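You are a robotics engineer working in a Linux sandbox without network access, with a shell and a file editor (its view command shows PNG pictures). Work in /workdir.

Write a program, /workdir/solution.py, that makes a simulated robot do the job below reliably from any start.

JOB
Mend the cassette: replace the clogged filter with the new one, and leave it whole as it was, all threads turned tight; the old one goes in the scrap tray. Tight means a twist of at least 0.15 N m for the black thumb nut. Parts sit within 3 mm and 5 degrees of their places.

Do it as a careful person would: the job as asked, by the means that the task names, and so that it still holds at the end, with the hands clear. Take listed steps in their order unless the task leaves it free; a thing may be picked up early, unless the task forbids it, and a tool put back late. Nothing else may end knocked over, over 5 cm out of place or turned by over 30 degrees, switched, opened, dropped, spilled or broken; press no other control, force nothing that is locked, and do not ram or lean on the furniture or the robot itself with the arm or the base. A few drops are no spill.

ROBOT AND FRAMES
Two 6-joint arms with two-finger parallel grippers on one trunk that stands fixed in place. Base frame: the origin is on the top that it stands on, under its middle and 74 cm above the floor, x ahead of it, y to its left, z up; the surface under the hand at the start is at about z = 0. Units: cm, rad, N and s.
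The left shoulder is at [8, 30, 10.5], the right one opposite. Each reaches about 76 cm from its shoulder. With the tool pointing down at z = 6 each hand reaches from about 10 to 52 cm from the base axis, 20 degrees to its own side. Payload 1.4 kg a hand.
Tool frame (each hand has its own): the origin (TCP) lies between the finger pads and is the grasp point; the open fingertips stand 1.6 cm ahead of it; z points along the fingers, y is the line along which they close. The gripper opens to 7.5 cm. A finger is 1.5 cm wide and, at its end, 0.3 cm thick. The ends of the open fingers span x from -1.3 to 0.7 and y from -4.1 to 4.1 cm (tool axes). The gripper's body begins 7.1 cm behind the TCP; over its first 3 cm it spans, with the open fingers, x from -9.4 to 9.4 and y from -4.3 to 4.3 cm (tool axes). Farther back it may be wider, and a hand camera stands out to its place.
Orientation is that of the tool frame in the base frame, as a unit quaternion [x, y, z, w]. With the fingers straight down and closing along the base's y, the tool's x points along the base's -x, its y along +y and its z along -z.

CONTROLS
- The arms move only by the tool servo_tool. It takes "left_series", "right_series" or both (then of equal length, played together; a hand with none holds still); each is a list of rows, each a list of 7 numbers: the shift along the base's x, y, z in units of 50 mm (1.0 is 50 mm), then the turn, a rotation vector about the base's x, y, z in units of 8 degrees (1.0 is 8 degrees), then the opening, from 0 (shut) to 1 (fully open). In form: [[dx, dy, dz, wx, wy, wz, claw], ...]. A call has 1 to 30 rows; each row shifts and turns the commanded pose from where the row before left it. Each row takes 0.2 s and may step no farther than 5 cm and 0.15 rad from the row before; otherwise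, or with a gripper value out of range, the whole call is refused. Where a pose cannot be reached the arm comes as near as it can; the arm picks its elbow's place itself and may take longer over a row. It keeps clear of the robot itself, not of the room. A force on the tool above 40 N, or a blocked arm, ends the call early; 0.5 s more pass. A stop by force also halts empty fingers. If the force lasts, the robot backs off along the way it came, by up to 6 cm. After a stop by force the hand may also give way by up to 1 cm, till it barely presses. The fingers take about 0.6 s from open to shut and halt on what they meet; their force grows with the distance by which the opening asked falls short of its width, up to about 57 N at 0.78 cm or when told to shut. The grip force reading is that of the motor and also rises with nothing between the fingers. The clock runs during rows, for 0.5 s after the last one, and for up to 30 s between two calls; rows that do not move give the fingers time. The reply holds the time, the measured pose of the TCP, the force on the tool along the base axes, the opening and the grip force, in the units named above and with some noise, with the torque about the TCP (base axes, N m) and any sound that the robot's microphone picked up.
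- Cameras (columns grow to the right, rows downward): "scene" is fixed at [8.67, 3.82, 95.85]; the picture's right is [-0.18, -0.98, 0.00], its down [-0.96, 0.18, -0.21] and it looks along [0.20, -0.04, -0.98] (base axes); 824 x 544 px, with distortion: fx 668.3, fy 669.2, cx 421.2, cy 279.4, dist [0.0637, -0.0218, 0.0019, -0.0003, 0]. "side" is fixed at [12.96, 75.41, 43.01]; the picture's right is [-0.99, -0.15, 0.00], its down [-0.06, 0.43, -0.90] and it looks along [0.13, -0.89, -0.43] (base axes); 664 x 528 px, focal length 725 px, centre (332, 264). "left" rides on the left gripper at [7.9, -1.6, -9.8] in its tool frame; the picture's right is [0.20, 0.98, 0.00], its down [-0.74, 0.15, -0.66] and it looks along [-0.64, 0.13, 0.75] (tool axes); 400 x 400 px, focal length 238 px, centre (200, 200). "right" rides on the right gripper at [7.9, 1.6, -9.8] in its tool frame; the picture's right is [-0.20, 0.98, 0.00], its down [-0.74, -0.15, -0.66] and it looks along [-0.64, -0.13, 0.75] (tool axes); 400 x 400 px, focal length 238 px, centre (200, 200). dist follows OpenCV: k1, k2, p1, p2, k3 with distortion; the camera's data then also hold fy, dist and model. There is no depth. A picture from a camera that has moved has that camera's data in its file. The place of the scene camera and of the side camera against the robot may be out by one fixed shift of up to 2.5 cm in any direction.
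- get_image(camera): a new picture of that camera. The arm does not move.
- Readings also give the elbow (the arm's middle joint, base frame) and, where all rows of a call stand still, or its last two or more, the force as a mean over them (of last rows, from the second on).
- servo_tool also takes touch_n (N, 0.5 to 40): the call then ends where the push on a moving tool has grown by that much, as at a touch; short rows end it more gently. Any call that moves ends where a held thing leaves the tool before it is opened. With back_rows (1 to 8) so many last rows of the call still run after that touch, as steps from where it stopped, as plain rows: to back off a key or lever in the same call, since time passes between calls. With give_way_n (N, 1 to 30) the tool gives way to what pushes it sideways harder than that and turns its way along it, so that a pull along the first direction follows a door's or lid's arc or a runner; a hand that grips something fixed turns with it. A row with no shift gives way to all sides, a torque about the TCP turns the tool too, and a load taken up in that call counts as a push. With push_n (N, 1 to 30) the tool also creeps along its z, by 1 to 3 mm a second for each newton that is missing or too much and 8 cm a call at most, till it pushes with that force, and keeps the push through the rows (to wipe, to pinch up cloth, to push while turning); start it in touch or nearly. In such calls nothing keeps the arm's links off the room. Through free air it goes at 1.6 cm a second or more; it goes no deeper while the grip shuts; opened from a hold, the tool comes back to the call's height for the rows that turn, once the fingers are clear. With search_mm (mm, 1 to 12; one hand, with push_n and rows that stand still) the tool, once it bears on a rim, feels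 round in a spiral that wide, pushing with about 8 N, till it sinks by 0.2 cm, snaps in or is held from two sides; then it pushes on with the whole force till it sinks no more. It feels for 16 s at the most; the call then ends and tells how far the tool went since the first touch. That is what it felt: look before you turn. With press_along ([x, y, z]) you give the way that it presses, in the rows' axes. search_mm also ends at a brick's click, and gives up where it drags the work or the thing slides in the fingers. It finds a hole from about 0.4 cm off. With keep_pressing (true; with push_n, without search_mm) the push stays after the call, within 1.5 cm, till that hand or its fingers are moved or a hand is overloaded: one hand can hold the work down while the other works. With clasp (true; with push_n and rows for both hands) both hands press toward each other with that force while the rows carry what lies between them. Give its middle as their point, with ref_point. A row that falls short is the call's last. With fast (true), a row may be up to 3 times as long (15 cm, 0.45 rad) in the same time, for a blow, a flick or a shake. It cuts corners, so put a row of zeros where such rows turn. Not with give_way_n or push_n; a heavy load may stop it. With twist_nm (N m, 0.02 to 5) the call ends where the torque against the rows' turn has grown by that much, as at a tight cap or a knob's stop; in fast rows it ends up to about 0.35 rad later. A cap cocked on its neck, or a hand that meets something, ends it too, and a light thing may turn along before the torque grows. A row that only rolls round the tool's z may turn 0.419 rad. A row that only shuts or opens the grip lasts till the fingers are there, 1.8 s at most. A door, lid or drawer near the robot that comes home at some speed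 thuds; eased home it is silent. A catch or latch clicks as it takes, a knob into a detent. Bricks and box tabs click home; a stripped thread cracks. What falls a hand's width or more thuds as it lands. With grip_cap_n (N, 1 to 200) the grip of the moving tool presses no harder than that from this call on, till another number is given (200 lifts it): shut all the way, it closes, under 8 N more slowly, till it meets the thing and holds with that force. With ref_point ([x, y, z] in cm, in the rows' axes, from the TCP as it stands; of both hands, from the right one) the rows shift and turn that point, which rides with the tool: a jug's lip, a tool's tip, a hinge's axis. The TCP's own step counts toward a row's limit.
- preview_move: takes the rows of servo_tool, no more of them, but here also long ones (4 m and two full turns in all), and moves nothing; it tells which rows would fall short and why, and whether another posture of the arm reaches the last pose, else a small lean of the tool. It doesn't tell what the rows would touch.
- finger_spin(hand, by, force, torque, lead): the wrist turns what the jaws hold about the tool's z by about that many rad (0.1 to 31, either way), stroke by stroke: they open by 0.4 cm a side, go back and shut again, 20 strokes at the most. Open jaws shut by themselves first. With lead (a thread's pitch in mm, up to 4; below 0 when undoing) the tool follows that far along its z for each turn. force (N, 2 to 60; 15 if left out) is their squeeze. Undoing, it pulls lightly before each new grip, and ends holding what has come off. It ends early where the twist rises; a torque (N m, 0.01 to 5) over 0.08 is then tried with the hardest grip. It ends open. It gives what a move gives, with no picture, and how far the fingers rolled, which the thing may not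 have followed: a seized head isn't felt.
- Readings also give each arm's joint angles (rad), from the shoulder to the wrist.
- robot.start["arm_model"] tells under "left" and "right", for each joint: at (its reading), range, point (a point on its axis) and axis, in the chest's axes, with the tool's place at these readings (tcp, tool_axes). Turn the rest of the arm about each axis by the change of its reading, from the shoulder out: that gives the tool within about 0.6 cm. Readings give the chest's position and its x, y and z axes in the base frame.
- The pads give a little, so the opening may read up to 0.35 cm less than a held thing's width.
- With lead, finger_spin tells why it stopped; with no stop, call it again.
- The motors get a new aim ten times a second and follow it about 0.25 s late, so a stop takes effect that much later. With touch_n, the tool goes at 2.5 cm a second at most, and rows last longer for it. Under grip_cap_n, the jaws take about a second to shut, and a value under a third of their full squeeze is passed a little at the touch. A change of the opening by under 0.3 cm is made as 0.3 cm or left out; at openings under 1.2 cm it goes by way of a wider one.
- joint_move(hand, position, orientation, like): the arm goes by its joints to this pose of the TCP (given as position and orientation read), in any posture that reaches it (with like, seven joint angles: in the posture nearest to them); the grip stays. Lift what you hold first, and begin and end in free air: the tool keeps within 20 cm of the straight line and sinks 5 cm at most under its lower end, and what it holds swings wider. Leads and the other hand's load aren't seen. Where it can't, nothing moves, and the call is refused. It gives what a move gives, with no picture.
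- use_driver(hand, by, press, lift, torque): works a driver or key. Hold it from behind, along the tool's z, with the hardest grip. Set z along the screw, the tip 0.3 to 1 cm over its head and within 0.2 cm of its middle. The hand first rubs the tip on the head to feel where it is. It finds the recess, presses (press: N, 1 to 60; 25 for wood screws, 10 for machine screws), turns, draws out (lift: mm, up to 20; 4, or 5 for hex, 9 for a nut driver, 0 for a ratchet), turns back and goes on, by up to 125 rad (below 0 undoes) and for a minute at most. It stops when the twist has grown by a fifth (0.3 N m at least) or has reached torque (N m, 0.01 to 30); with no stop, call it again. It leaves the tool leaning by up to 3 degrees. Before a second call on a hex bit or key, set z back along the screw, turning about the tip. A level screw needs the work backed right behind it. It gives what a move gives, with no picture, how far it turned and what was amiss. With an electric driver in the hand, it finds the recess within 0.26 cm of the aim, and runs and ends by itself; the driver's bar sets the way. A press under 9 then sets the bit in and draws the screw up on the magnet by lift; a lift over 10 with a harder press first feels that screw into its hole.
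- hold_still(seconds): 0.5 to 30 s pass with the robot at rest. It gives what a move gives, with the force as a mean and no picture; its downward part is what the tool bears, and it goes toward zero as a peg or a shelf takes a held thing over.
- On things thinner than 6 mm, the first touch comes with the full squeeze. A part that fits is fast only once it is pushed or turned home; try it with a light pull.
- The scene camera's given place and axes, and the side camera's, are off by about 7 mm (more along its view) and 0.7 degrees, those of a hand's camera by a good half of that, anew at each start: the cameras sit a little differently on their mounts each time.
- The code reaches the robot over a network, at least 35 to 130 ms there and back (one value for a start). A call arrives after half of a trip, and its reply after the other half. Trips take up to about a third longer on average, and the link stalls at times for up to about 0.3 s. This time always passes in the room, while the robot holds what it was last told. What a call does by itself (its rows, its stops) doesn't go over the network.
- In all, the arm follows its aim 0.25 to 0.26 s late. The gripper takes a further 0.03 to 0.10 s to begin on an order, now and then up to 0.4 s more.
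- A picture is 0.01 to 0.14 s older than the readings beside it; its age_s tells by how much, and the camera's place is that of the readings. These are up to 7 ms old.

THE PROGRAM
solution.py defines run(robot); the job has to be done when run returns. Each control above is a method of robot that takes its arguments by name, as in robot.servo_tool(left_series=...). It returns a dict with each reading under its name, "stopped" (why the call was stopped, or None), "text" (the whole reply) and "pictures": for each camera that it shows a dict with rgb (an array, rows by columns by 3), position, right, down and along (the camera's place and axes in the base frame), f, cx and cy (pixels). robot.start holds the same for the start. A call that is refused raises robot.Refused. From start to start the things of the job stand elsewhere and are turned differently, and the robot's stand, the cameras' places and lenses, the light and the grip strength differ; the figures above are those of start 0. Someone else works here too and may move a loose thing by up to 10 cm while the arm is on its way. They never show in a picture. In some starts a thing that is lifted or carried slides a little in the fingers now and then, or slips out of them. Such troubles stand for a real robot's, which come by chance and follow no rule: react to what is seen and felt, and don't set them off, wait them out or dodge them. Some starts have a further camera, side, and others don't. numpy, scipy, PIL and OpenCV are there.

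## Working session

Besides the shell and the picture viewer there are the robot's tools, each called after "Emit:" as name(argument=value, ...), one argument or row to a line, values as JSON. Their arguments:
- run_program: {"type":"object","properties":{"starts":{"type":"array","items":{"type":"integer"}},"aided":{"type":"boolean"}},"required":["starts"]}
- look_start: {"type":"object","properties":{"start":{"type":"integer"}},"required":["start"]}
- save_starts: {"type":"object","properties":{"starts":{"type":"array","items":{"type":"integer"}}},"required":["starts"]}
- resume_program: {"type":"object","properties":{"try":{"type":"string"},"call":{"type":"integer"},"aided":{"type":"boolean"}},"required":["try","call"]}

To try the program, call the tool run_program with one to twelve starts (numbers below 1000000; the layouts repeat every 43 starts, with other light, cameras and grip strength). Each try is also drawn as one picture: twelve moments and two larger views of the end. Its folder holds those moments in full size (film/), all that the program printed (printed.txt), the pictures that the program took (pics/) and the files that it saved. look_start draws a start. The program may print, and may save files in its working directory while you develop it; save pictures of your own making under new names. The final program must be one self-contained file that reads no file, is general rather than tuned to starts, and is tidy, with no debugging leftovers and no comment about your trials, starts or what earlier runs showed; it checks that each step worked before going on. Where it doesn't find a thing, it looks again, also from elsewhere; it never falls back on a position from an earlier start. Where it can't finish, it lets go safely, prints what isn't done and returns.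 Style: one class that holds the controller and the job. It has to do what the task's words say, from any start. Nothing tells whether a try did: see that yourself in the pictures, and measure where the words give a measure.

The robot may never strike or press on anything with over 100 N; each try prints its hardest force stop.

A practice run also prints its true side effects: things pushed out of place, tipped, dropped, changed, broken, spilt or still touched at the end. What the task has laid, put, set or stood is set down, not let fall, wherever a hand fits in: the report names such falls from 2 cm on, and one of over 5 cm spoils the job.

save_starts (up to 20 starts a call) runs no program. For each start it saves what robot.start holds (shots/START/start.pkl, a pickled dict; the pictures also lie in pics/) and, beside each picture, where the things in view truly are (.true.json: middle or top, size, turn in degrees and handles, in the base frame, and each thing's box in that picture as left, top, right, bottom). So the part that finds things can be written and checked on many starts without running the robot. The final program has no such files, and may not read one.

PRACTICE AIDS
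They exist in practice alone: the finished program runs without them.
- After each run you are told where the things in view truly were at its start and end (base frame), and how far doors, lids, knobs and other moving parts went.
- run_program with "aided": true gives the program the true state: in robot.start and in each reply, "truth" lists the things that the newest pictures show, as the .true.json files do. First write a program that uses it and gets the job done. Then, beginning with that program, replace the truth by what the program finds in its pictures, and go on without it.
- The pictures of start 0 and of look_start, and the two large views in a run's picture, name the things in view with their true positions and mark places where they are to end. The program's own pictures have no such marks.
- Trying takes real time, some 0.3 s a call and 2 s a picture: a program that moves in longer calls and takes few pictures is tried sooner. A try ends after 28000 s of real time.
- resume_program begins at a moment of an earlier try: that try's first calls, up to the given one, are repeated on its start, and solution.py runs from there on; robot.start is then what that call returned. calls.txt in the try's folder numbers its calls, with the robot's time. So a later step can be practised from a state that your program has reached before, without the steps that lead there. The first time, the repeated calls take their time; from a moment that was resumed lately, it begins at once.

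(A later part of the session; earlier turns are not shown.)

```bash
cd /workdir/v; cat 4see.py 5find.py
```

```text
    # ------------------------------------------------------------ seeing

    def hulls(self, hand, load=True):
        """Convex hulls, in the tool frame, of a hand's fingers and its load."""
        arm = self.arms[hand]
        fingers = [(FINGER_HULL + (0, self.reading[hand + "_finger_gap"] / 2, 0)) * (1, side, 1) for side in (-1, 1)]
        return fingers + ([apply(arm.grasp, corners(arm.held.shape.size))] if load and arm.held else [])

    def blind_spots(self, hand, load=True):
        """The pixels of a hand's camera that the hand itself and its load hide."""
        arm = self.arms[hand]
        hidden = np.ones(arm.lens["rgb"].shape[:2], np.uint8)
        hidden[3:310, 3:-3] = 0
        for hull in self.hulls(hand, load):
            hide(hidden, arm.lens, apply(inverse(arm.camera), hull))
        return hidden

    def photograph(self, hand):
        """A view through a hand's camera. It also measures anew how the hand holds its load."""
        arm, other = self.arms[hand], OTHER[hand]
        picture = self.robot.get_image(camera=hand)["pictures"][hand]
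        view = SimpleNamespace(hand=hand, picture=picture, rgb=picture["rgb"], q=arm.q, slack=arm.slack,
                               hidden=self.blind_spots(hand, False) > 0)
        if arm.held:
            self.measure_grasp(view)
        hidden, across = self.blind_spots(hand), inverse(self.eye(hand)) @ self.tool(other)
        for hull in self.hulls(other) + [BODY_HULL]:
            if (apply(across, hull)[:, 2] > 1).all():
                hide(hidden, picture, apply(across, hull))
        view.hidden = hidden > 0
        return view

    def measure_grasp(self, view):
        """Refines how the hand holds its load, or finds it anew if it has slid or pivoted between the pads."""
        def fitted(deviations, start):
            return self.fit(view, arm.held, inverse(camera) @ arm.grasp, axes.T @ np.diag(deviations) ** 2 @ axes, inverse(camera) @ start)

        arm = self.arms[view.hand]
        camera, axes = inverse(self.tool(view.hand)) @ self.eye(view.hand), np.kron(np.eye(2), arm.grasp[:3, :3])
        if arm.held.shape is NUT:
            fits = [fitted([.3, .03, .015, .005, .005, .001], pose((x, 0, 0)) @ arm.grasp) for x in (0, -.3, .3, -.6, .6)]
        else:
            fits = [fitted([.04, .04, .04, .008, .004, .006], arm.grasp)]
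            fits += [fitted([.4, .08, .3, .015, .1, .015], pose((x, 0, 0), (0, pitch, 0)) @ arm.grasp)
                     for x in (0, -.7, .7) for pitch in (0, -.1, .1)]
        fit = max(fits, key=lambda fit: fit.share + 2 * fit.clarity - .01 * fit.surprise + .12 * (fit is fits[0]))
        if fit.share > .7:
            arm.grasp = camera @ fit.pose

    def place_of(self, thing, state=None):
        state = self.state if state is None else state
        height, roll, pitch = state[thing.tilt]
        return flat(*state[thing.slot], thing.level + height) @ pose(turn=(roll, pitch, 0))

    def freedom(self, thing):
        """The uncertainty of a thing's height, roll and pitch before it is seen."""
        long = thing.shape.size[0] > 5
        return thing.fallen * np.array([1.5, .12 * long, .12 * long])

    def suppose(self, thing, place, cm, rad):
        """Forgets what was known of a thing's place and takes this one, with its uncertainty."""
        entries, level = np.r_[thing.slot, thing.tilt], flat(*place[:2, 3], yaw_of(place), thing.level)
        self.state[thing.slot] = *place[:2, 3], yaw_of(place)
        self.state[thing.tilt] = difference(inverse(level) @ place, np.eye(4))[2:5] * (self.freedom(thing) > 0)
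        self.doubt[entries, :] = self.doubt[:, entries] = 0
        self.doubt[entries, entries] = np.r_[cm, cm, rad, self.freedom(thing)] ** 2

    def anchor(self, thing):
        """Makes a thing's present place the reference for both arms and all other things."""
        self.doubt -= self.doubt[:, thing.slot] @ np.linalg.solve(self.doubt[thing.slot, thing.slot], self.doubt[thing.slot]) * .999

    def expect(self, view, thing, place=None):
        """The thing's pose in the camera's frame, its slope against the estimate, and its covariance."""
        def relative(state):
            return inverse(self.eye(view.hand, view.q, view.slack, state)) @ (self.place_of(thing, state) if place is None else place)

        guess, slope = relative(self.state), np.zeros((6, len(self.state)))
        for i in np.r_[self.arms[view.hand].errors, thing.slot, thing.tilt]:
            state = self.state.copy()
            state[i] += 1e-4
            slope[:, i] = difference(inverse(guess) @ relative(state), np.eye(4)) / 1e-4
        return guess, slope, slope @ self.doubt @ slope.T + np.diag([.025, .025, .03, .003, .002, .001]) ** 2

    def fit(self, view, thing, guess, spread, start=None, wide=()):
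        """Fits a thing to a view. The share of a fit tells how many of the edges in view were found."""
        shape = thing.shape
        scene = shade(view.rgb, shape), view.picture, view.hidden, shape.contrast
        fit = fit_edges(*scene, lambda eye: outline(shape.edges, eye), guess, spread, (*wide, 6, 4, 3, 2, 1.5, 1.5), start)
        if thing.name == "grille":
            surplus = fit_edges(*scene, lambda eye: outline(NO_SLOT, eye), fit.pose, 1e-9 * np.eye(6), (1.5,))
            fit.share -= .2 * (surplus.matched.reshape(2, -1).sum(1).max() > 3)
        return fit

    def learn(self, fit, guess, slope, spread):
        """Takes a fitted pose into the estimate."""
        gain = self.doubt @ slope.T @ np.linalg.inv(spread)
        self.state += gain @ difference(inverse(guess) @ fit.pose, np.eye(4))
        self.doubt -= gain @ (spread - fit.spread) @ gain.T
        self.doubt = (self.doubt + self.doubt.T) / 2

    def ground(self, view, image, level, xs, ys):
        """An image redrawn from above on a level plane; hidden places are NaN."""
        points = np.dstack([*np.meshgrid(xs, ys), np.full((len(ys), len(xs)), level)])
        seen = apply(inverse(self.eye(view.hand, view.q, view.slack)), points)
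        pixels = np.where(seen[..., 2:] > 1, project(view.picture, seen), -9).astype(np.float32)
        image = np.where(view.hidden.reshape(view.hidden.shape + (1,) * (image.ndim - 2)), np.nan, image)
        return cv2.remap(image.astype(np.float32), pixels[..., 0], pixels[..., 1], cv2.INTER_LINEAR,
                         borderMode=cv2.BORDER_CONSTANT, borderValue=(np.nan,) * 3)

    def candidates(self, view, thing, middle, radius, level):
        """The places on a level, around a point, at which the thing's edges match the picture best."""
        edges, eye = thing.shape.edges, self.eye(view.hand, view.q, view.slack)[:3, 3]
        cell, yaws = (.2, np.arange(0, np.pi, .06)) if thing.shape.size[0] > 5 else (.12, self.state[thing.slot][2:])
        edges = np.nan_to_num(edges[::1 + 2 * (len(edges) // 160)])
        inner, pad = int(radius / cell), int(np.hypot(*thing.shape.size[:2]) / 2 / cell) + 2
        offsets = np.arange(-inner - pad, inner + pad + 1) * cell
        xs, ys = middle[0] + offsets, middle[1] + offsets
        image, slopes = shade(view.rgb, thing.shape), {}
        for z in np.unique(edges[:, 2:4]):
            plan = cv2.GaussianBlur(self.ground(view, image, level + z, xs, ys), (5, 5), .9)
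            gy, gx = np.nan_to_num(np.gradient(plan))
            slopes[z] = np.array([gx, gy]) / np.sqrt(gx ** 2 + gy ** 2 + 25)
        size = 2 * inner + 1
        best, best_yaw = np.full((size, size), -1.0), np.zeros((size, size))
        for yaw in yaws:
            turn, answers, score = rotation((0, 0, yaw))[:2, :2], {}, np.zeros((size, size), np.float32)
            for edge in edges:
                key = tuple(edge[2:])
                if key not in answers:
                    nx, ny = (turn @ edge[4:6]).tolist()
                    facing = (eye[0] - xs) * nx + ((eye[1] - ys) * ny)[:, None] > 0
                    near, far = (-float(edge[6]) * (slopes[z][0] * nx + slopes[z][1] * ny) for z in (edge[3], edge[2]))
                    answers[key] = np.maximum(np.where(facing, near, far), -.3)
                i, j = np.rint(turn @ edge[:2] / cell).astype(int) + pad
                score += answers[key][j:j + size, i:i + size]
            best_yaw[score > best] = yaw
            best = np.maximum(best, score)
        found = []
        for _ in range(4):
            j, i = np.unravel_index(best.argmax(), best.shape)
            found.append(flat(xs[i + pad], ys[j + pad], best_yaw[j, i], level))
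            cv2.circle(best, (int(i), int(j)), int(.8 / cell), -2, -1)
        return found

    def spot(self, view, thing, middle, radius):
        """The best fit of a thing around a point, but not onto a like thing that is known there."""
        def fitted(place, start=None):
            guess, _, spread = self.expect(view, thing, place)
            spread = spread + np.diag([1, 1, *self.freedom(thing), .07]) ** 2
            fit = self.fit(view, thing, guess, spread, start, (12, 8) * (thing.fallen and start is None))
            fit.place, fit.score = eye @ fit.pose, fit.share ** 2 * fit.matched.mean() ** .5
            return fit

        eye, yaw = self.eye(view.hand, view.q, view.slack), self.state[thing.slot][2]
        others = [self.state[other.slot][:2] for other in self.loose if other is not thing and other.shape is thing.shape]
        others += [self.stud(hand) for hand in HANDS if thing.shape is NUT and self.undone[hand] is not None]
        levels = (0, 1.5, 3, 4.5) if thing.fallen else (thing.level,)
        pitches = (0, -.15, .15) if self.freedom(thing)[2] else (0,)
        fits = [fitted(place @ flat(0, 0, np.pi * (np.cos(yaw_of(place) - yaw) < 0)) @ pose(turn=(0, pitch, 0)))
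                for level in levels for place in self.candidates(view, thing, middle, radius, level) for pitch in pitches
                if all(np.linalg.norm(place[:2, 3] - other) > 2 for other in others)]
        best = max(fits, key=lambda fit: fit.score, default=None)
        if best and thing.name == "grille" and best.share > .45:
            place = best.place if thing.fallen else flat(*best.place[:2, 3], yaw_of(best.place), thing.level)
            shifts = [pose((slots * SLOT, 0, 0)) for slots in (-4, -3, -2, -1, 1, 2, 3, 4)]
            best = max([best, *(fitted(place @ shift, best.pose @ shift) for shift in shifts)],
                       key=lambda fit: fit.share + .05 * fit.matched.mean() - .012 * np.linalg.norm(fit.place[:2, 3] - middle))
        return best

    def recognise(self, view, thing):
        """Finds a thing in a view and learns from it. Returns how far from its supposed place it was, or None."""
        def convincing(fit, share=.84, shown=.2):
            return fit and fit.share > share and fit.shown.mean() > shown and fit.surprise < 30

        before = self.place_of(thing)
        guess, slope, spread = self.expect(view, thing)
        fit = self.fit(view, thing, guess, spread)
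        if not convincing(fit, .93) or np.trace(spread[:2, :2]) > .3:
            found = self.spot(view, thing, before[:2, 3], 12)
            fits = [fit] + ([self.fit(view, thing, guess, spread, found.pose)] if found else [])
            fit = max(fits, key=lambda fit: fit.share * (fit.shown.mean() > .2) - .003 * fit.surprise)
            if convincing(found, max(.84, convincing(fit) * (fit.share + .06)), .45):
                off, errors = np.linalg.norm((found.place - before)[:3, 3]), np.r_[self.arms[view.hand].errors]
                if off < 4.5:  # then the arm's model may be at fault as well
                    self.doubt[errors, errors] += np.r_[off / 4, off / 4, .15 * ERROR_SPREAD[2:]] ** 2
                self.suppose(thing, found.place, 3, .3)
                guess, slope, spread = self.expect(view, thing)
                fit = found
            elif not convincing(fit):
                return None
        spread = spread + np.diag(max(5 * (.92 - fit.share), thing.shape.vague) * np.repeat((1, .05), 3)) ** 2
        self.learn(self.fit(view, thing, guess, spread, fit.pose), guess, slope, spread)
        change = difference(self.place_of(thing), before)
        return np.linalg.norm(change[:3]) + np.linalg.norm(change[3:]) * (thing.shape.size[0] - thing.shape.size[1]) / 2

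    def see(self, hand, thing):
        return self.recognise(self.photograph(hand), thing)

    def viewpoints(self, hand, place, size):
        """Yields poses of the tool from which its camera shows a thing of this size well, the best first."""
        arm = self.arms[hand]
        points = apply(place, np.mgrid[-1:1:9j, -1:1:3j, 1:2].reshape(3, -1).T * (size[0] / 2 + .7, size[1] / 2 + .7, size[2]))
        hidden, heading, options = cv2.dilate(self.blind_spots(hand), np.ones((9, 9))), yaw_of(-self.tool(hand)), []
        heights = [(CARRY, 0)] if arm.held else [(CARRY + .7, 0), (13, 0), (16, 0), (16, .2)]
        for turn, (z, lean), back, aside in product(np.arange(12) * np.pi / 6 + yaw_of(place), heights,
                                                    (-3, 0, 3, 6, 10, 15), (-6, 0, 6)):
            goal = self.leaning(hand, down(*place[:2, 3], z, turn) @ pose((back, aside, 0)), lean)
            if 12 < goal[0, 3] < (36 if arm.held else 41) and abs(self.roll_for(hand, goal)) < 1.9:
                seen = apply(inverse(goal @ arm.camera), points)
                cells = np.clip(project(arm.lens, seen), 0, len(hidden) - 1).astype(int)
                unseen = hidden[cells[:, 1], cells[:, 0]].mean()
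                if unseen < .5:
                    options.append((unseen + np.linalg.norm(seen, axis=1).mean() / 60
                                    + .03 * abs(wrap(turn - heading)) + .2 * lean, goal))
        for _, goal in sorted(options, key=lambda option: option[0])[:400]:
            if self.room(hand, goal, self.hulls(hand)[2:]) > .05:
                yield goal

    def locate(self, hand, thing, looks=1):
        """Looks at a thing from so many sides. Returns whether it was seen."""
        sides, seen = [], 0
        for _ in range(looks + 2):
            goal = next((goal for goal in self.viewpoints(hand, self.place_of(thing), thing.shape.size)
                         if all(abs(wrap(yaw_of(goal) - side)) > .7 for side in sides)), None)
            if goal is None or seen >= looks:
                break
            sides.append(yaw_of(goal))
            self.travel(hand, goal)
            off = self.see(hand, thing)
            if off is not None:
                sides, seen = ([], .5) if off > 4 else (sides, int(seen) + 1)
        return seen > 0

    def survey(self):
        """Yields views of all the table that the empty hands can reach, the middle first."""
        for hand in sorted(HANDS, key=lambda hand: self.arms[hand].resting):
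            arm = self.arms[hand]
            for bearing, far, roll in ((-.55, 1, 0), (-1.1, 1, 0), (-1.1, 0, 0), (-.5, 0, 0), (0, 0, .1), (0, 0, 1.2),
                                       (0, 1, 1.2), (0, 1, 0), (.6, 1, 0)):
                radius, z, lean = (31, 17, .12) if far else (18, 16, 0)
                upright = flat(*arm.points[0, :2], bearing * SIDE[hand]) @ down(radius, 0, z, roll * SIDE[hand])
                goal = next((goal for goal in (self.leaning(hand, upright, angle) for angle in np.arange(lean, .45, .04))
                             if self.room(hand, goal) > .02), None)
                if goal is not None and not arm.held:
                    self.travel(hand, goal)
                    yield self.photograph(hand)

    def nearer_hands(self, thing):
        return sorted(HANDS, key=lambda hand: -SIDE[hand] * self.state[thing.slot][1])

    def search(self, thing, views):
        """Searches views for a thing and has a closer look at the likeliest places. Returns whether it was found."""
        def verify(fit):
            self.suppose(thing, fit.place, 2, .1)
            return any(self.locate(hand, thing, 1 + thing.fallen) for hand in self.nearer_hands(thing))

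        hints = []
        for view in views:
            eye = self.eye(view.hand, view.q, view.slack)
            fit = self.spot(view, thing, eye[:2, 3] + 17 * eye[:2, 2], 19)
            if fit and fit.share > .93 and fit.score > .65:
                if verify(fit):
                    return True
            elif fit:
                hints.append(fit)
        return any(verify(fit) for fit in sorted(hints, key=lambda fit: -fit.score)[:3])

    def find(self, thing, hand=None):
        """Looks for a thing where it was last, and failing that all over the table."""
        hands = sorted(self.nearer_hands(thing), key=lambda other: other != hand)
        if not (any(self.locate(other, thing, 1 + thing.fallen) for other in hands) or self.search(thing, self.survey())):
            raise Trouble(f"the {thing.name} cannot be found")
```

```bash
cd /workdir/v; cat 6plan.py 7hand.py
```

```text
    # ------------------------------------------------------------ room on the table

    def cassette(self):
        return flat(*self.state[self.stack[-1].slot])

    def stud(self, hand):
        """The place of the stud on a hand's side."""
        place = self.cassette()
        return apply(place, (STUD * SIDE[hand] * np.sign(place[1, 0]), 0, 0))[:2]

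    def boxes(self, ignored=None):
        """The corners of the cassette and of the known things around it."""
        boxes = [apply(self.place_of(thing), corners(thing.shape.size)) for thing in self.loose if thing is not ignored]
        return boxes + ([] if ignored is self.stack[0] else [apply(self.cassette(), corners((22.8, 6, STUD_TOP)))])

    def footprints(self, boxes):
        covered = np.zeros(self.votes.shape, np.uint8)
        for box in boxes:
            cv2.fillConvexPoly(covered, cv2.convexHull(np.rint((box[:, :2] - (MAP_X[0], MAP_Y[0])) / CELL).astype(np.int32)), 1)
        return covered

    def colours(self, view):
        """The chroma of the map's cells where a view shows them well and no known thing is in the way."""
        eye, hidden = self.eye(view.hand, view.q, view.slack), view.hidden.astype(np.uint8)
        for box in self.boxes():
            if (apply(inverse(eye), box)[:, 2] > 1).all():
                hide(hidden, view.picture, apply(inverse(eye), box))
        masked = SimpleNamespace(**{**vars(view), "hidden": cv2.dilate(hidden, np.ones((7, 7))) > 0})
        colours = self.ground(masked, chroma(view.rgb), 0, MAP_X, MAP_Y)
        colours[np.hypot(MAP_X - eye[0, 3], MAP_Y[:, None] - eye[1, 3]) > 1.6 * eye[2, 3]] = np.nan
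        return colours

    def vote(self, view, weight=1, tolerance=1):
        """Enters into the map where a view shows bare table and where something else."""
        unlike = np.linalg.norm((self.colours(view) - self.arms[view.hand].table_colour) / (.09, .13), axis=2)
        self.votes += weight * (2 * (unlike < 1) - (unlike >= tolerance))

    def chart(self, views):
        """Maps the bare table, and from it how far to the side each arm may go."""
        self.votes = 1.0 * cv2.dilate(self.footprints(self.boxes()), np.ones((9, 9)))
        for hand, arm in self.arms.items():
            colours = np.vstack([self.colours(view).reshape(-1, 2) for view in views if view.hand == hand])
            bluish = np.abs(colours[:, 1] - np.nanpercentile(colours[:, 1], 80)) < .1
            arm.table_colour = np.median(colours[bluish], axis=0)
        for view in views:
            self.vote(view)
        bare = MAP_Y[(self.votes > 0).sum(1) * CELL > 8]
        for hand, arm in self.arms.items():
            arm.bound = max(arm.bound, (bare * SIDE[hand]).max() - 1)

    def margins(self, places, size, ignored=None, kept=()):
        """How far a thing of this size would stay from all else and from the boxes kept free, at each row of x, y and yaw."""
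        free = cv2.medianBlur((self.votes > 0).astype(np.uint8), 3) & ~self.footprints([*self.boxes(ignored), *kept])
        clearance = (cv2.distanceTransform(np.pad(free, 1), cv2.DIST_L2, 5)[1:-1, 1:-1] - .5) * CELL
        along, across = np.mgrid[-.5:.5:15j, -.5:.5:3j].reshape(2, -1) * np.reshape(size[:2], (2, 1))
        x, y, yaw = np.transpose(places)[..., None]
        columns = (x + along * np.cos(yaw) - across * np.sin(yaw) - MAP_X[0]) / CELL
        rows = (y + along * np.sin(yaw) + across * np.cos(yaw) - MAP_Y[0]) / CELL
        return map_coordinates(clearance, [rows, columns], order=1).min(1)

    def reaches(self, points):
        """The distances of points from each arm's base."""
        return {hand: np.linalg.norm(points - arm.points[0, :2], axis=-1) for hand, arm in self.arms.items()}

    def carrier(self, thing):
        return next((hand for hand, arm in self.arms.items() if arm.held is thing), None)

    def grips(self, thing, hands, depth):
        """Yields ever less handy sets of hands with their poses in the thing's frame."""
        length, hand = thing.shape.size[0], self.carrier(thing)
        if hand:
            yield [(hand, inverse(self.arms[hand].grasp))]
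        elif length < 5:
            yield [(hand, down(0, 0, depth, turn)) for hand in hands for turn in np.arange(12) * np.pi / 6]
        else:
            for shift, lean in ((0, 0), (0, .1), (.1, 0), (.1, .1), (.18, .1), (.28, .1), (.28, .25)):
                yield [(hand, down(x * length, 0, depth + .5 * lean, turn) @ pose(turn=(0, pitch, 0)))
                       for hand, turn, x, pitch in product(hands, (0, np.pi), {shift, -shift}, {lean, -lean})]

    def finger_clash(self, thing, goal):
        """Over how many cells of the map the open fingers, which widen upward, would meet other things at this pose."""
        clash = 0
        for box in [] if thing in self.stack else self.boxes(thing):
            height = box[:, 2].max() - goal[2, 3] + TIP
            fingers = corners((1.5 + .9 * height, thing.shape.size[1] + 2 + .3 * height, 0)) - (.45 * height, 0, 0)
            clash += (height > .1) * (self.footprints([box]) & self.footprints([apply(goal, fingers)])).sum()
        return clash

    def plan(self, thing, targets, hands=HANDS, source=None, depth=None):
        """A hand and a grip that take a thing from where it lies to one of the targets, or None."""
        sources = [source] if source is not None else [] if self.carrier(thing) else [self.place_of(thing)]
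        if depth is None:
            depth = TIP + (.45 if thing.shape is FILTER else .25 * any(place[2, 3] > .3 for place in sources))
        cramped = None
        for grips in self.grips(thing, hands, depth):
            options = []
            for (hand, grip), target in product(grips, targets):
                goals = [place @ grip for place in (*sources, target)]
                roll = max(abs(self.roll_for(hand, goal)) for goal in goals)
                far = max(self.reaches(goal[:2, 3])[hand] for goal in goals)
                room = min(self.room(hand, raised(goal, rise)) for goal in goals for rise in (0, 3)) if roll < 2 and far < 54 else -1
                if room > .07 and (self.carrier(thing) or thing.tried.count((hand, grip.round(1).tolist())) < 2):
                    clash = self.finger_clash(thing, goals[0]) if sources and source is None else 0
                    merit = min(room, .2) - far / 150 - roll / 50 - clash ** .5
                    options.append(SimpleNamespace(hand=hand, grip=grip, target=target, merit=merit, clash=clash))
            best = max(options, key=lambda option: option.merit, default=None)
            if best and not best.clash:
                return best
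            if best and (not cramped or best.clash < cramped.clash / 2):
                cramped = best
        return cramped

    def parking_place(self, thing, hands=HANDS, onward=(), least=1.2, kept=()):
        """A bare place to which one of the hands can carry a thing, and from which it can go onward; or None."""
        hand, size = self.carrier(thing), thing.shape.size
        now = self.tool(hand) @ self.arms[hand].grasp if hand else self.place_of(thing)
        here, hands = np.r_[now[:2, 3], yaw_of(now)], [hand] if hand else hands
        turns = np.arange(-7, 8) * np.pi / 15 if size[0] > 5 else np.zeros(1)
        places = np.array(list(product(np.arange(12, 39), np.arange(-60, 61), here[2] + turns)))
        reach = np.min([self.reaches(places[:, :2])[hand] for hand in hands], axis=0)
        places, reach = (values[(17 < reach) & (reach < 39)] for values in (places, reach))
        margins = self.margins(places, size, thing, kept)
        long, way = size[0] > 5, np.linalg.norm(places[:, :2] - here[:2], axis=1)
        to_side = np.min([self.arms[side].bound - places[:, 1] * SIDE[side] for side in HANDS], axis=0)
        cost = (np.maximum((4 if long else 5.5) - margins, 0) ** 2 + np.maximum(np.abs(reach - 28) - 7, 0)
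                + np.maximum(19 - np.hypot(*places[:, :2].T), 0) + .3 * np.maximum(18 - to_side, 0)
                + .5 * np.abs(places[:, 2] - here[2]) + .1 * (way if long else np.abs(reach - 24)))
        cost[margins < least] = np.inf
        for _ in range(60):
            if cost.min() == np.inf:
                break
            best = places[cost.argmin()]
            if self.plan(thing, [flat(*best)], hands) and (not onward or self.plan_empty_handed(thing, onward, flat(*best))):
                return flat(*best)
            cost[np.linalg.norm((places - best) * (1, 1, 5), axis=1) < 3] = np.inf
        return None

    def room_for_layers(self):
        """The boxes that the grille and the screen are going to take up on the table."""
        layer, kept = self.stack[-1], []
        for _ in range(2):
            place = self.parking_place(layer, kept=kept)
            kept += [] if place is None else [apply(place, corners(layer.shape.size))]
        return kept

    def plan_empty_handed(self, thing, targets, source):
        return self.plan(SimpleNamespace(**vars(thing)), targets, source=source)

    def way_is_clear(self, start, end):
        """Whether the cassette can slide straight from one x, y and yaw to another."""
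        margins = self.margins(between(start, end, 25), (22.8, 6), self.stack[0])
        return margins.min() > min(1.0, margins[0] - .3, margins[-1] - .3)

    def work_place(self):
        """The x, y and yaw at which both hands get at the cassette with ease: where it is, if that will do."""
        grille = self.stack[-1]
        here = self.state[grille.slot].copy()
        places = np.vstack([here, np.mgrid[16:35, -14:15, .6:2.6:.1].reshape(3, -1).T])
        places[:, 2] = here[2] + wrap(places[:, 2] - here[2], np.pi)
        along = np.c_[np.cos(places[:, 2]), np.sin(places[:, 2])] * np.sign(np.sin(places[:, 2:]))
        near, far = np.sort(list(self.reaches(places[:, :2]).values()), axis=0)
        excess = [12 * (np.abs(along[:, 0]) - .4), 2 * (3 - self.margins(places, (22.8, 6), self.stack[0])),
                  near - 36, .3 * (far - 39), .5 * (24 - places[:, 0])]
        for hand in HANDS:
            studs = places[:, :2] + along * STUD * SIDE[hand]
            excess += [self.reaches(studs)[hand] - 34, 21 - self.reaches(studs)[hand], 21 - np.linalg.norm(studs, axis=1)]
        cost = (np.maximum(excess, 0) ** 2).sum(0) + .05 * np.linalg.norm((places - here) * (1, 1, 8), axis=1)
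        cost[0] -= 5
        for i in np.argsort(cost)[:1500]:
            if i == 0 or self.way_is_clear(here, places[i]) and self.plan(grille, [flat(*places[i], grille.level)], depth=.3):
                return places[i]
        raise Trouble("there is no room to work on the cassette")

    # ------------------------------------------------------------ handling things

    def persist(self, step, *arguments, tries=7):
        """Does a step, and begins it again from a fresh look when it goes wrong."""
        for left in reversed(range(tries)):
            try:
                if self.lost:
                    self.find(self.lost)
                    self.lost = None
                return step(*arguments)
            except (Trouble, self.robot.Refused) as trouble:
                if not left:
                    raise
                print(f"Trying again: {trouble}.")
                self.withdraw()

    def withdraw(self):
        """Lets go of the cassette and lifts both hands clear of everything, as far as they can."""
        for hand, arm in self.arms.items():
            with suppress(Trouble, self.robot.Refused):
                if not arm.held and arm.gap < 7.5:
                    self.let_go(hand, self.reading[hand + "_finger_gap"])
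                elif self.tool(hand)[2, 3] < CARRY - 1:
                    self.rise(hand, 2)

    def lose(self, hand):
        """Notes that the load has left the fingers."""
        arm = self.arms[hand]
        thing, arm.held = arm.held, None
        place, thing.fallen, self.lost = self.tool(hand) @ arm.grasp, True, thing
        self.lay(thing, flat(*place[:2, 3], yaw_of(place)), 3, .3)
        raise Trouble(f"the {thing.name} slipped out of the {hand} hand")

    def lay(self, thing, place, cm=.3, rad=.02):
        """Notes that a thing now lies about on its own."""
        thing.level = place[2, 3]
        self.suppose(thing, place, cm, rad)
        self.loose = [other for other in self.loose if other is not thing] + [thing]

    def descend(self, hand, goal, step=.2):
        """Goes gently down to a pose. Returns how far above it the tool stays."""
        steps = 1 + int(np.linalg.norm(goal[:3, 3] - self.tool(hand)[:3, 3]) / step)
        self.wiggle(hand, list(np.linspace(self.arms[hand].q, self.line(hand, goal)[-1], steps + 1)[1:]))
        return self.tool(hand)[2, 3] - goal[2, 3]

    def approach(self, hand, thing, aim):
        """Brings the open hand over the pose that aim() gives, and makes sure that the thing is still there."""
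        self.set_gap(hand, 7.5)
        sure = self.arms[OTHER[hand]].clamping
        for _ in range(4):
            before = self.state[thing.slot].copy()
            self.travel(hand, self.overhead(hand, aim()))
            off = self.see(hand, thing)
            if sure if off is None else off < .8:
                return
            if off is None:
                self.find(thing, hand)
                sure = True
            if distance(self.state[thing.slot], before) > 3:
                break
        raise Trouble(f"the {thing.name} was not where it had been")

    def grasp(self, hand, goal, width, force):
        """Comes down around something of this width and closes on it. Fingertips meant for the table feel for it."""
        stop = raised(goal, .3) if goal[2, 3] < TIP + .2 else goal
        self.set_gap(hand, max(width + 1.2, 4))
        self.move(hand, raised(goal, 2))
        self.settle(hand, raised(goal, 1.5), .2)
        if self.descend(hand, stop, .4) < .3 and self.settle(hand, stop, .15) < .4:
            if stop is not goal:
                self.descend(hand, at_height(goal, TIP - .25))
            if abs(self.set_gap(hand, 0, force) - width + .1) < .4:
                return
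        self.let_go(hand, width)
        raise Trouble(f"the {hand} hand did not get its grip")

    def let_go(self, hand, width):
        """Opens the fingers a little and lifts them clear."""
        arm = self.arms[hand]
        if arm.clamping:
            self.suppose(self.stack[-1], self.cassette(), .3, .02)
        arm.held, arm.clamping, arm.lag = None, False, np.zeros(6)
        self.set_gap(hand, np.clip(width + 1, 4, 7.5))
        self.rise(hand, 2.2)
        self.set_gap(hand, 7.5)

    def take(self, thing, targets, hands=HANDS):
        """Takes a thing so that it can go to one of the targets, by way of the table if need be. Returns the plan."""
        plan = self.plan(thing, targets, hands)
        if plan is None:
            self.park(thing, onward=targets)
            plan = self.plan(thing, targets, hands)
        if plan is None:
            raise Trouble(f"the {thing.name} cannot be brought to its place")
        hand, arm = plan.hand, self.arms[plan.hand]
        if arm.held is not thing:
            thing.tried.append((hand, plan.grip.round(1).tolist()))
            self.approach(hand, thing, lambda: self.place_of(thing) @ plan.grip)
            self.grasp(hand, self.place_of(thing) @ plan.grip, thing.shape.size[1], GRIP)
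            thing.tried = []
            self.lift(hand, thing, plan.grip)
        return plan

    def lift(self, hand, thing, grip):
        """Lifts a gripped thing straight off the cassette or the table."""
        arm, place = self.arms[hand], self.place_of(thing)
        straight = STUD_TOP + .6 - place[2, 3] if place[2, 3] > 2 else 2.2
        if thing is self.stack[-1]:
            self.stack.pop()
            self.suppose(self.stack[-1], place, .3, .02)
        self.loose = [other for other in self.loose if other is not thing]
        arm.held, arm.grasp, thing.fallen = thing, inverse(grip), False
        self.rise(hand, max(straight, 1.5))
        self.photograph(hand)

    def set_down(self, hand, place):
        arm = self.arms[hand]
        thing = arm.held
        self.travel(hand, self.overhead(hand, place @ inverse(arm.grasp)))
        self.photograph(hand)
        goal = place @ inverse(arm.grasp)
        self.move(hand, raised(goal, max(3.5 - place[2, 3], 1.5)))
        self.settle(hand, raised(goal, max(3.2 - place[2, 3], 1.2)), .25)
        if self.descend(hand, raised(goal, -.15), .4) > .6:
            self.votes[self.footprints([apply(place, corners(thing.shape.size) * .5)]) > 0] = -8
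            self.move(hand, self.overhead(hand, goal))
            raise Trouble(f"something is under the {thing.name}")
        self.lay(thing, at_height(self.tool(hand) @ arm.grasp, place[2, 3]))
        self.let_go(hand, thing.shape.size[1])

    def park(self, thing, hands=HANDS, onward=()):
        """Lays a thing on a bare part of the table; where room is short, the screen goes on the grille."""
        grille = self.things["grille"]
        may_stack = thing.name == "screen" and grille in self.loose and not onward
        kept = self.room_for_layers() if thing.shape is NUT else ()
        place = self.parking_place(thing, hands, onward, 2.4 if may_stack else 1.2, kept)
        if place is None and not may_stack:
            raise Trouble(f"there is no room to put the {thing.name} down")
        if place is None:
            hand = self.take(thing, [raised(self.place_of(grille), .8)]).hand
            self.locate(hand, grille)
            place = raised(self.place_of(grille), .8)
        else:
            hand = self.take(thing, [place], hands).hand
            for goal in islice(self.viewpoints(hand, place, thing.shape.size), 1):
                self.travel(hand, goal)
                self.vote(self.photograph(hand), 8, 1.8)
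            if self.margins([[*place[:2, 3], yaw_of(place)]], thing.shape.size)[0] < .7:
                raise Trouble(f"the place meant for the {thing.name} is not free")
        self.set_down(hand, place)

    def stir(self, hand, goal, within):
        """Rubs the load round and round on what it rests on, until it sinks. Returns whether it did."""
        arm = self.arms[hand]
        for inner, outer in ((.05, .2), (.2, .35), (.35, .55)):
            path, q = [], arm.q
            for i, radius in enumerate(np.linspace(inner, outer, 22)):
                q = self.joints_for(hand, pose((radius * np.cos(i * .6), radius * np.sin(i * .6), 0)) @ goal, q)
                path.append(q)
            self.wiggle(hand, path + [self.joints_for(hand, goal, q)])
            if self.sunk(hand, goal, within):
                return True
        return False

    def sunk(self, hand, goal, within):
        """Whether both ends of the load have come down as far as they would with the tool at the goal."""
        arm = self.arms[hand]
        meant = goal @ arm.grasp
        self.photograph(hand)
        ends = np.outer((-1, 1), (arm.held.shape.size[0] / 2 - 1.3, 0, 0))
        return (apply(self.tool(hand) @ arm.grasp, ends) - apply(meant, ends))[:, 2].max() < within

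    def start_afresh(self, hand, complaint):
        """Puts the load down, so that the next attempt begins with a new grip."""
        thing = self.arms[hand].held
        self.park(thing)
        raise Trouble(f"the {thing.name} {complaint}")

    def guide_home(self, hand, seat, entry):
        """Lowers the load into a seat whose guides it meets at the height entry above it."""
        arm = self.arms[hand]
        self.travel(hand, raised(seat @ inverse(arm.grasp), entry + 1.2))
        self.photograph(hand)
        goal = seat @ inverse(arm.grasp)
        self.settle(hand, raised(goal, entry + .35), .08)
        for height, within in ((entry - .5, .25), (-.1, .5)):
            stop = raised(goal, height)
            self.descend(hand, stop)
            if not (self.sunk(hand, stop, within) or self.stir(hand, stop, within)):
                self.suppose(self.stack[-1], self.cassette(), .5, .03)
                self.move(hand, raised(goal, entry + 1.2), .5)
                self.start_afresh(hand, "did not go home")
            goal = seat @ inverse(arm.grasp)

    def build_in(self, thing):
        """Puts the next layer into the cassette."""
        below, level = self.stack[-1], SEATS[thing.name]
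        turns = [flat(0, 0, turn, level) for turn in ((0, np.pi) if "filter" in thing.name else (0,))]
        plan = self.take(thing, [self.cassette() @ turn for turn in turns])
        turn = min(turns, key=lambda turn: np.abs(self.cassette() @ turn - plan.target).sum())
        if not self.locate(plan.hand, below, 2):
            self.find(below)
        seat = self.cassette() @ turn
        self.guide_home(plan.hand, seat, (SEATS["screen"] if "filter" in thing.name else STUD_TOP) - level)
        self.let_go(plan.hand, thing.shape.size[1])
        thing.level = level
        self.suppose(thing, self.cassette(), .25, .015)
        self.stack.append(thing)

    def in_tray(self, thing):
        """Whether a thing is seen to lie inside the tray."""
        tray = self.things["tray"]
        self.find(tray)
        if not thing.fallen:
            return False
        self.find(thing)
        points = apply(inverse(self.place_of(tray)) @ self.place_of(thing), corners(thing.shape.size)[::2])
        return (np.abs(points) < (10.75, 5, 2)).all()

    def discard(self, thing):
        tray = self.things["tray"]

        def targets():
            return [self.place_of(tray) @ flat(0, 0, turn, .4) for turn in (0, np.pi)]

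        if self.carrier(thing) or not self.in_tray(thing):
            self.locate(self.take(thing, targets()).hand, tray)
            plan = self.take(thing, targets())
            self.set_down(plan.hand, plan.target)
            thing.fallen = True
            self.suppose(thing, self.place_of(thing), .5, .03)
            if not self.in_tray(thing):
                raise Trouble(f"the {thing.name} does not lie in the tray")

    def shift_cassette(self, end):
        """Slides the cassette to an x, y and yaw, just skimming the table."""
        grille = self.stack[-1]
        plan = self.plan(grille, [flat(*end, grille.level)], depth=.3)
        if plan is None:
            raise Trouble("the cassette cannot be moved")
        hand, arm = plan.hand, self.arms[plan.hand]
        self.approach(hand, grille, lambda: self.place_of(grille) @ plan.grip)
        start = self.state[grille.slot].copy()
        self.home = start if self.home is None else self.home
        self.grasp(hand, self.place_of(grille) @ plan.grip, 5.6, 40)
        path = [arm.q]
        for place in between(start, end, 3 + int(distance(end, start) / .7)):
            path.append(self.joints_for(hand, flat(*place, grille.level + .4) @ plan.grip, path[-1]))
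            if path[-1] is None:
                path.pop()
                break
        self.follow(hand, path[1:])
        self.descend(hand, at_height(self.tool(hand), grille.level + plan.grip[2, 3] - .1))
        self.suppose(grille, self.tool(hand) @ inverse(plan.grip), .6, .05)
        self.let_go(hand, 5.6)
        self.find(grille, hand)
        if distance(self.state[grille.slot], end) > 1.5:
            raise Trouble("the cassette did not get to its place")
```

```bash
cd /workdir/v; cat 8nuts.py 9job.py
```

```text
    # ------------------------------------------------------------ the thumb nuts

    def at_stud(self, hand, roll, z=NUT_GRIP):
        """The hand's pose at the stud on its side; the roll counts from the arm's own direction."""
        x, y = self.stud(hand)
        bearing = np.arctan2(y - self.arms[hand].points[0, 1], x - self.arms[hand].points[0, 0])
        return down(x, y, z, bearing + roll)

    def roll_at_stud(self, hand):
        return wrap(yaw_of(self.tool(hand)) - yaw_of(self.at_stud(hand, 0)))

    def arc(self, hand, start, end, z, step=.14):
        """Joint angles that turn the hand about its stud, as far as they can."""
        path, limits = [self.arms[hand].q], self.arms[hand].limits
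        for roll in np.linspace(start, end, 2 + int(abs(end - start) / step))[1:]:
            q = self.joints_for(hand, self.at_stud(hand, roll, z + (roll - start) * PITCH / (2 * np.pi)), path[-1])
            if q is None or min((q - limits[:, 0]).min(), (limits[:, 1] - q).min()) < .05:
                break
            path.append(q)
        return path[1:]

    def stroke_range(self, hand):
        """The least and the greatest roll to which the hand can turn where it now is, at its stud."""
        now, z, rolls = self.roll_at_stud(hand), self.tool(hand)[2, 3], []
        for way in (-1, 1):
            path = self.arc(hand, now, now + way * 3.9, z)
            free = self.passable(hand, path) if path else 0
            clear = [self.room(hand, self.tool(hand, q)) > 0 for q in path[:free]] + [False]
            rolls.append(now + way * 3.9 / 28 * (clear.index(False) - (free < len(path))))
        if rolls[1] - rolls[0] < 1:
            raise Trouble(f"the {hand} hand has no room to turn its nut")
        return rolls

    def width_at_stud(self, hand):
        return .6 if self.undone[hand] is None else 2.6

    def nut_grip(self, hand):
        """The height of the TCP at the nut on a hand's side."""
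        return NUT_GRIP + np.clip(self.undone[hand] or 0, 0, THREAD) * PITCH / (2 * np.pi)

    def across(self, hand, turn=0.0):
        """A roll at which the hand faces across the cassette, turned outward by so much, or the nearest that has room."""
        x, y = self.stud("left") - self.stud("right")
        best = wrap(np.arctan2(-x, y) + turn * SIDE[hand] - yaw_of(-self.at_stud(hand, 0)))
        for roll in sorted(np.arange(-1.8, 1.85, .1), key=lambda roll: abs(roll - best)):
            if all(self.room(hand, self.at_stud(hand, roll, z)) > .08 for z in (NUT_GRIP, CARRY)):
                return roll
        raise Trouble(f"the {hand} hand cannot reach the cassette")

    def clamp(self, hand):
        """Holds the cassette still by the nut or the bare stud on a hand's side."""
        arm = self.arms[hand]
        if not arm.clamping:
            roll = self.across(hand, .5)
            self.approach(hand, self.stack[-1], lambda: self.at_stud(hand, roll))
            self.grasp(hand, self.at_stud(hand, roll), self.width_at_stud(hand), 10)
            arm.clamping, arm.lag = True, np.zeros(6)
            self.suppose(self.stack[-1], self.cassette(), .2, .015)

    def unclamp(self):
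        for hand, arm in self.arms.items():
            if arm.clamping:
                self.let_go(hand, self.width_at_stud(hand))

    def grip_nut(self, hand, force):
        """Takes hold of the nut on a hand's side while the other hand holds the cassette. Returns the range of a stroke."""
        self.clamp(OTHER[hand])
        roll = self.across(hand)
        self.approach(hand, self.stack[-1], lambda: self.at_stud(hand, roll))
        self.grasp(hand, self.at_stud(hand, roll, self.nut_grip(hand)), 2.6, force)
        return self.stroke_range(hand)

    def turn_to(self, hand, roll, **options):
        """Turns the hand about its stud, and with it the nut if the fingers are shut."""
        start, shut = self.roll_at_stud(hand), not self.arms[hand].gap
        path = self.arc(hand, start, roll, self.nut_grip(hand), .28 if shut else .42)
        if path:
            self.follow(hand, path, **options)
        self.undone[hand] += shut * (self.roll_at_stud(hand) - start)

    def grip_anew(self, hand, roll, force):
        self.set_gap(hand, 4.2)
        self.turn_to(hand, roll, fast=True)
        if abs(self.set_gap(hand, 0, force) - 2.5) > .4:
            self.let_go(hand, 2.6)
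            raise Trouble(f"the {hand} hand lost its nut")

    def unscrew(self, hand):
        """Takes off the nut on a hand's side, and ends holding it."""
        arm, nut = self.arms[hand], self.things[hand + " nut"]
        low, high = self.grip_nut(hand, 200 if self.undone[hand] < 1 else 30)
        for _ in range(60):
            self.turn_to(hand, high, fast=True)
            if self.undone[hand] > THREAD + 3:
                break
            self.grip_anew(hand, max(low, high - THREAD - 4 + self.undone[hand]), 30)
        self.set_gap(hand, 4.2)
        self.turn_to(hand, self.across(hand), fast=True)
        seat = self.at_stud(hand, self.roll_at_stud(hand), self.nut_grip(hand))
        self.settle(hand, seat, .1)
        self.set_gap(hand, 0, GRIP)
        arm.held, arm.grasp, self.undone[hand] = nut, inverse(down(0, 0, NUT_GRIP - SEATS["nut"], 0)), None
        self.move(hand, raised(seat, 1.5), .4)
        if self.came_along(hand, self.tool(hand)[2, 3] - seat[2, 3]):
            arm.held, self.undone[hand] = None, THREAD - 10
            self.descend(hand, seat)
            self.let_go(hand, 2.6)
            raise Trouble(f"the {nut.name} has not come off")

    def came_along(self, hand, height):
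        """Whether the cassette's end has come up with the hand."""
        grille, view = self.stack[-1], self.photograph(hand)
        place, end = self.place_of(grille), np.sign(apply(inverse(self.cassette()), self.tool(hand)[:3, 3])[0])
        matches = []
        for lift in (0, height):
            guess, _, spread = self.expect(view, grille, raised(place, lift / 2) @ pose(turn=(0, -end * lift / 2 / STUD, 0)))
            fit = self.fit(view, grille, guess, spread + np.diag([.2, .2, .1, .01, .005, .01]) ** 2)
            matches.append(fit.share - .003 * fit.surprise)
        return matches[1] > max(matches[0], .6)

    def take_off_nut(self, hand):
        if self.undone[hand] is not None:
            self.make_ready()
            self.unscrew(hand)
        self.unclamp()
        self.park(self.things[hand + " nut"], [hand])

    def feel_nut(self, hand, seat):
        """Rests the held nut off centre on the stud's tip. That tells how far along the camera's line of sight it sits."""
        arm = self.arms[hand]
        touch = at_height(seat, STUD_TOP) @ inverse(arm.grasp) @ pose((0, .5, 0))
        self.move(hand, raised(touch, 1.2))
        self.settle(hand, raised(touch, .8), .12)
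        lower = self.descend(hand, raised(touch, -.6)) - .6
        self.move(hand, raised(touch, 1.2))
        if not -.4 < lower < .7:
            self.start_afresh(hand, "sits badly in the hand")
        sight = apply(arm.grasp, (0, 0, .9)) - arm.camera[:3, 3]
        arm.grasp = pose(sight * lower / sight[2]) @ arm.grasp

    def start_nut(self, hand):
        """Puts the nut of a hand's side on its stud and turns it into the thread."""
        arm, nut, grille = self.arms[hand], self.things[hand + " nut"], self.stack[-1]
        level = SEATS["nut"] + THREAD * PITCH / (2 * np.pi)
        self.take(nut, [flat(*self.stud(hand), turn, level) for turn in np.arange(12) * np.pi / 6], [hand])
        if not self.locate(hand, grille, 2):
            self.find(grille)
        roll = self.across(hand)
        self.travel(hand, self.at_stud(hand, roll, CARRY))
        self.see(hand, grille)
        turn = yaw_of(self.at_stud(hand, roll)) - yaw_of(inverse(arm.grasp))
        self.feel_nut(hand, flat(*self.stud(hand), turn))
        self.see(hand, grille)
        self.guide_home(hand, flat(*self.stud(hand), turn, level), STUD_TOP - level)
        arm.held, self.undone[hand] = None, THREAD
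        self.turn_to(hand, max(roll - 1.5, -1.9), twist_nm=.2)
        self.let_go(hand, 2.6)
        self.suppose(grille, self.cassette(), .3, .02)

    def twist(self, hand):
        """The torque with which the nut resists being tightened, with some of the wrist's friction."""
        return self.reading[hand + "_wrist_torque"][2]

    def tighten(self, hand, low):
        """Turns the nut on in small steps until it is tight. Returns whether it is."""
        twists = []
        self.grip_anew(hand, max(low + 1.6, 0), 200)
        for _ in range(12):
            self.turn_to(hand, self.roll_at_stud(hand) - .12)
            twists.append(self.twist(hand))
            if min(twists[-2:]) > TIGHT and len(twists) > 1 or twists[-1] > TIGHT + .12:
                return True
        return np.median(twists[-5:]) > TIGHT - .1

    def screw_on(self, hand):
        """Puts on the nut of a hand's side, runs it down and tightens it."""
        self.make_ready()
        if self.undone[hand] is None:
            self.start_nut(hand)
        low, high = self.grip_nut(hand, 30)
        while self.undone[hand] > -15:
            self.turn_to(hand, low, fast=self.undone[hand] > 10, twist_nm=.2)
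            if (self.reading["stopped"] or self.twist(hand) > .25) and self.tighten(hand, low):
                break
            self.grip_anew(hand, high, 30)
        self.let_go(hand, 2.6)
        if not -15 < self.undone[hand] < 8:
            self.undone[hand] = max(self.undone[hand], 0)
            self.unscrew(hand)
            raise Trouble(f"the {hand} nut did not run down its thread")
        self.undone[hand] = 0.0
        self.unclamp()

    # ------------------------------------------------------------ the job

    def get_to_know_the_table(self):
        grille = self.stack[-1]
        if not self.search(grille, self.survey()):
            raise Trouble("the cassette cannot be found")
        for hand in self.nearer_hands(grille):
            self.locate(hand, grille, 3)
        self.anchor(grille)
        views = list(self.survey())
        self.chart(views)
        for thing in (self.things["new filter"], self.things["tray"]):
            if not (self.search(thing, views) or self.search(thing, self.survey())):
                raise Trouble(f"the {thing.name} cannot be found")
            self.lay(thing, self.place_of(thing))
            views += [self.photograph(hand) for hand, arm in self.arms.items() if not arm.resting]
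        self.chart(views)

    def make_ready(self):
        """Brings the cassette to where both hands get at it, unless it is there already."""
        grille = self.stack[-1]
        if self.bench is not None and distance(self.state[grille.slot], self.bench) < 3:
            return
        self.find(grille)
        place = self.work_place()
        if not np.allclose(place, self.state[grille.slot]):
            self.shift_cassette(place)
        for hand in HANDS:
            self.locate(hand, grille, 3)
        self.bench = self.state[grille.slot].copy()
        self.home = self.bench if self.home is None else self.home

    def put_cassette_back(self):
        grille = self.stack[-1]
        self.find(grille)
        if distance(self.state[grille.slot], self.home) > 1.5:
            if not self.way_is_clear(self.state[grille.slot], self.home):
                self.chart(list(self.survey()))
                raise Trouble("the way back is not clear")
            self.shift_cassette(self.home)

    def stand_back(self):
        """Sets down what is still in the hands and takes them out of the way."""
        self.withdraw()
        for hand, arm in self.arms.items():
            with suppress(Trouble, self.robot.Refused):
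                if arm.held:
                    self.persist(self.park, arm.held, tries=3)
            with suppress(Trouble, self.robot.Refused):
                if arm.held:
                    self.rest(hand)
                    self.follow(hand, self.line(hand, at_height(self.tool(hand), TIP), .4), touch_n=15)
                    self.let_go(hand, arm.held.shape.size[1])
                    arm.resting = False
        for hand in HANDS:
            with suppress(Trouble, self.robot.Refused):
                self.rest(hand)

    def steps(self):
        things = self.things
        return [("find the cassette, the new filter and the tray", self.get_to_know_the_table),
                ("bring the cassette between the hands", self.make_ready),
                *((f"take off the {hand} nut", self.take_off_nut, hand) for hand in HANDS),
                *((f"take off the {name}", self.park, things[name]) for name in ("grille", "screen")),
                ("put the clogged filter in the scrap tray", self.discard, things["clogged filter"]),
                *((f"put in the {name}", self.build_in, things[name]) for name in ("new filter", "screen", "grille")),
                *((f"tighten the {hand} nut", self.screw_on, hand) for hand in HANDS),
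                ("put the cassette back in its place", self.put_cassette_back)]

    def do(self):
        steps = self.steps()
        try:
            while steps:
                self.persist(*steps[0][1:])
                print(f"Done: {steps.pop(0)[0]}.")
        except (Trouble, self.robot.Refused) as trouble:
            print(f"Giving up: {trouble}. Not done: {'; '.join(step[0] for step in steps)}.")
        self.stand_back()


def run(robot):
    CassetteJob(robot).do()
```

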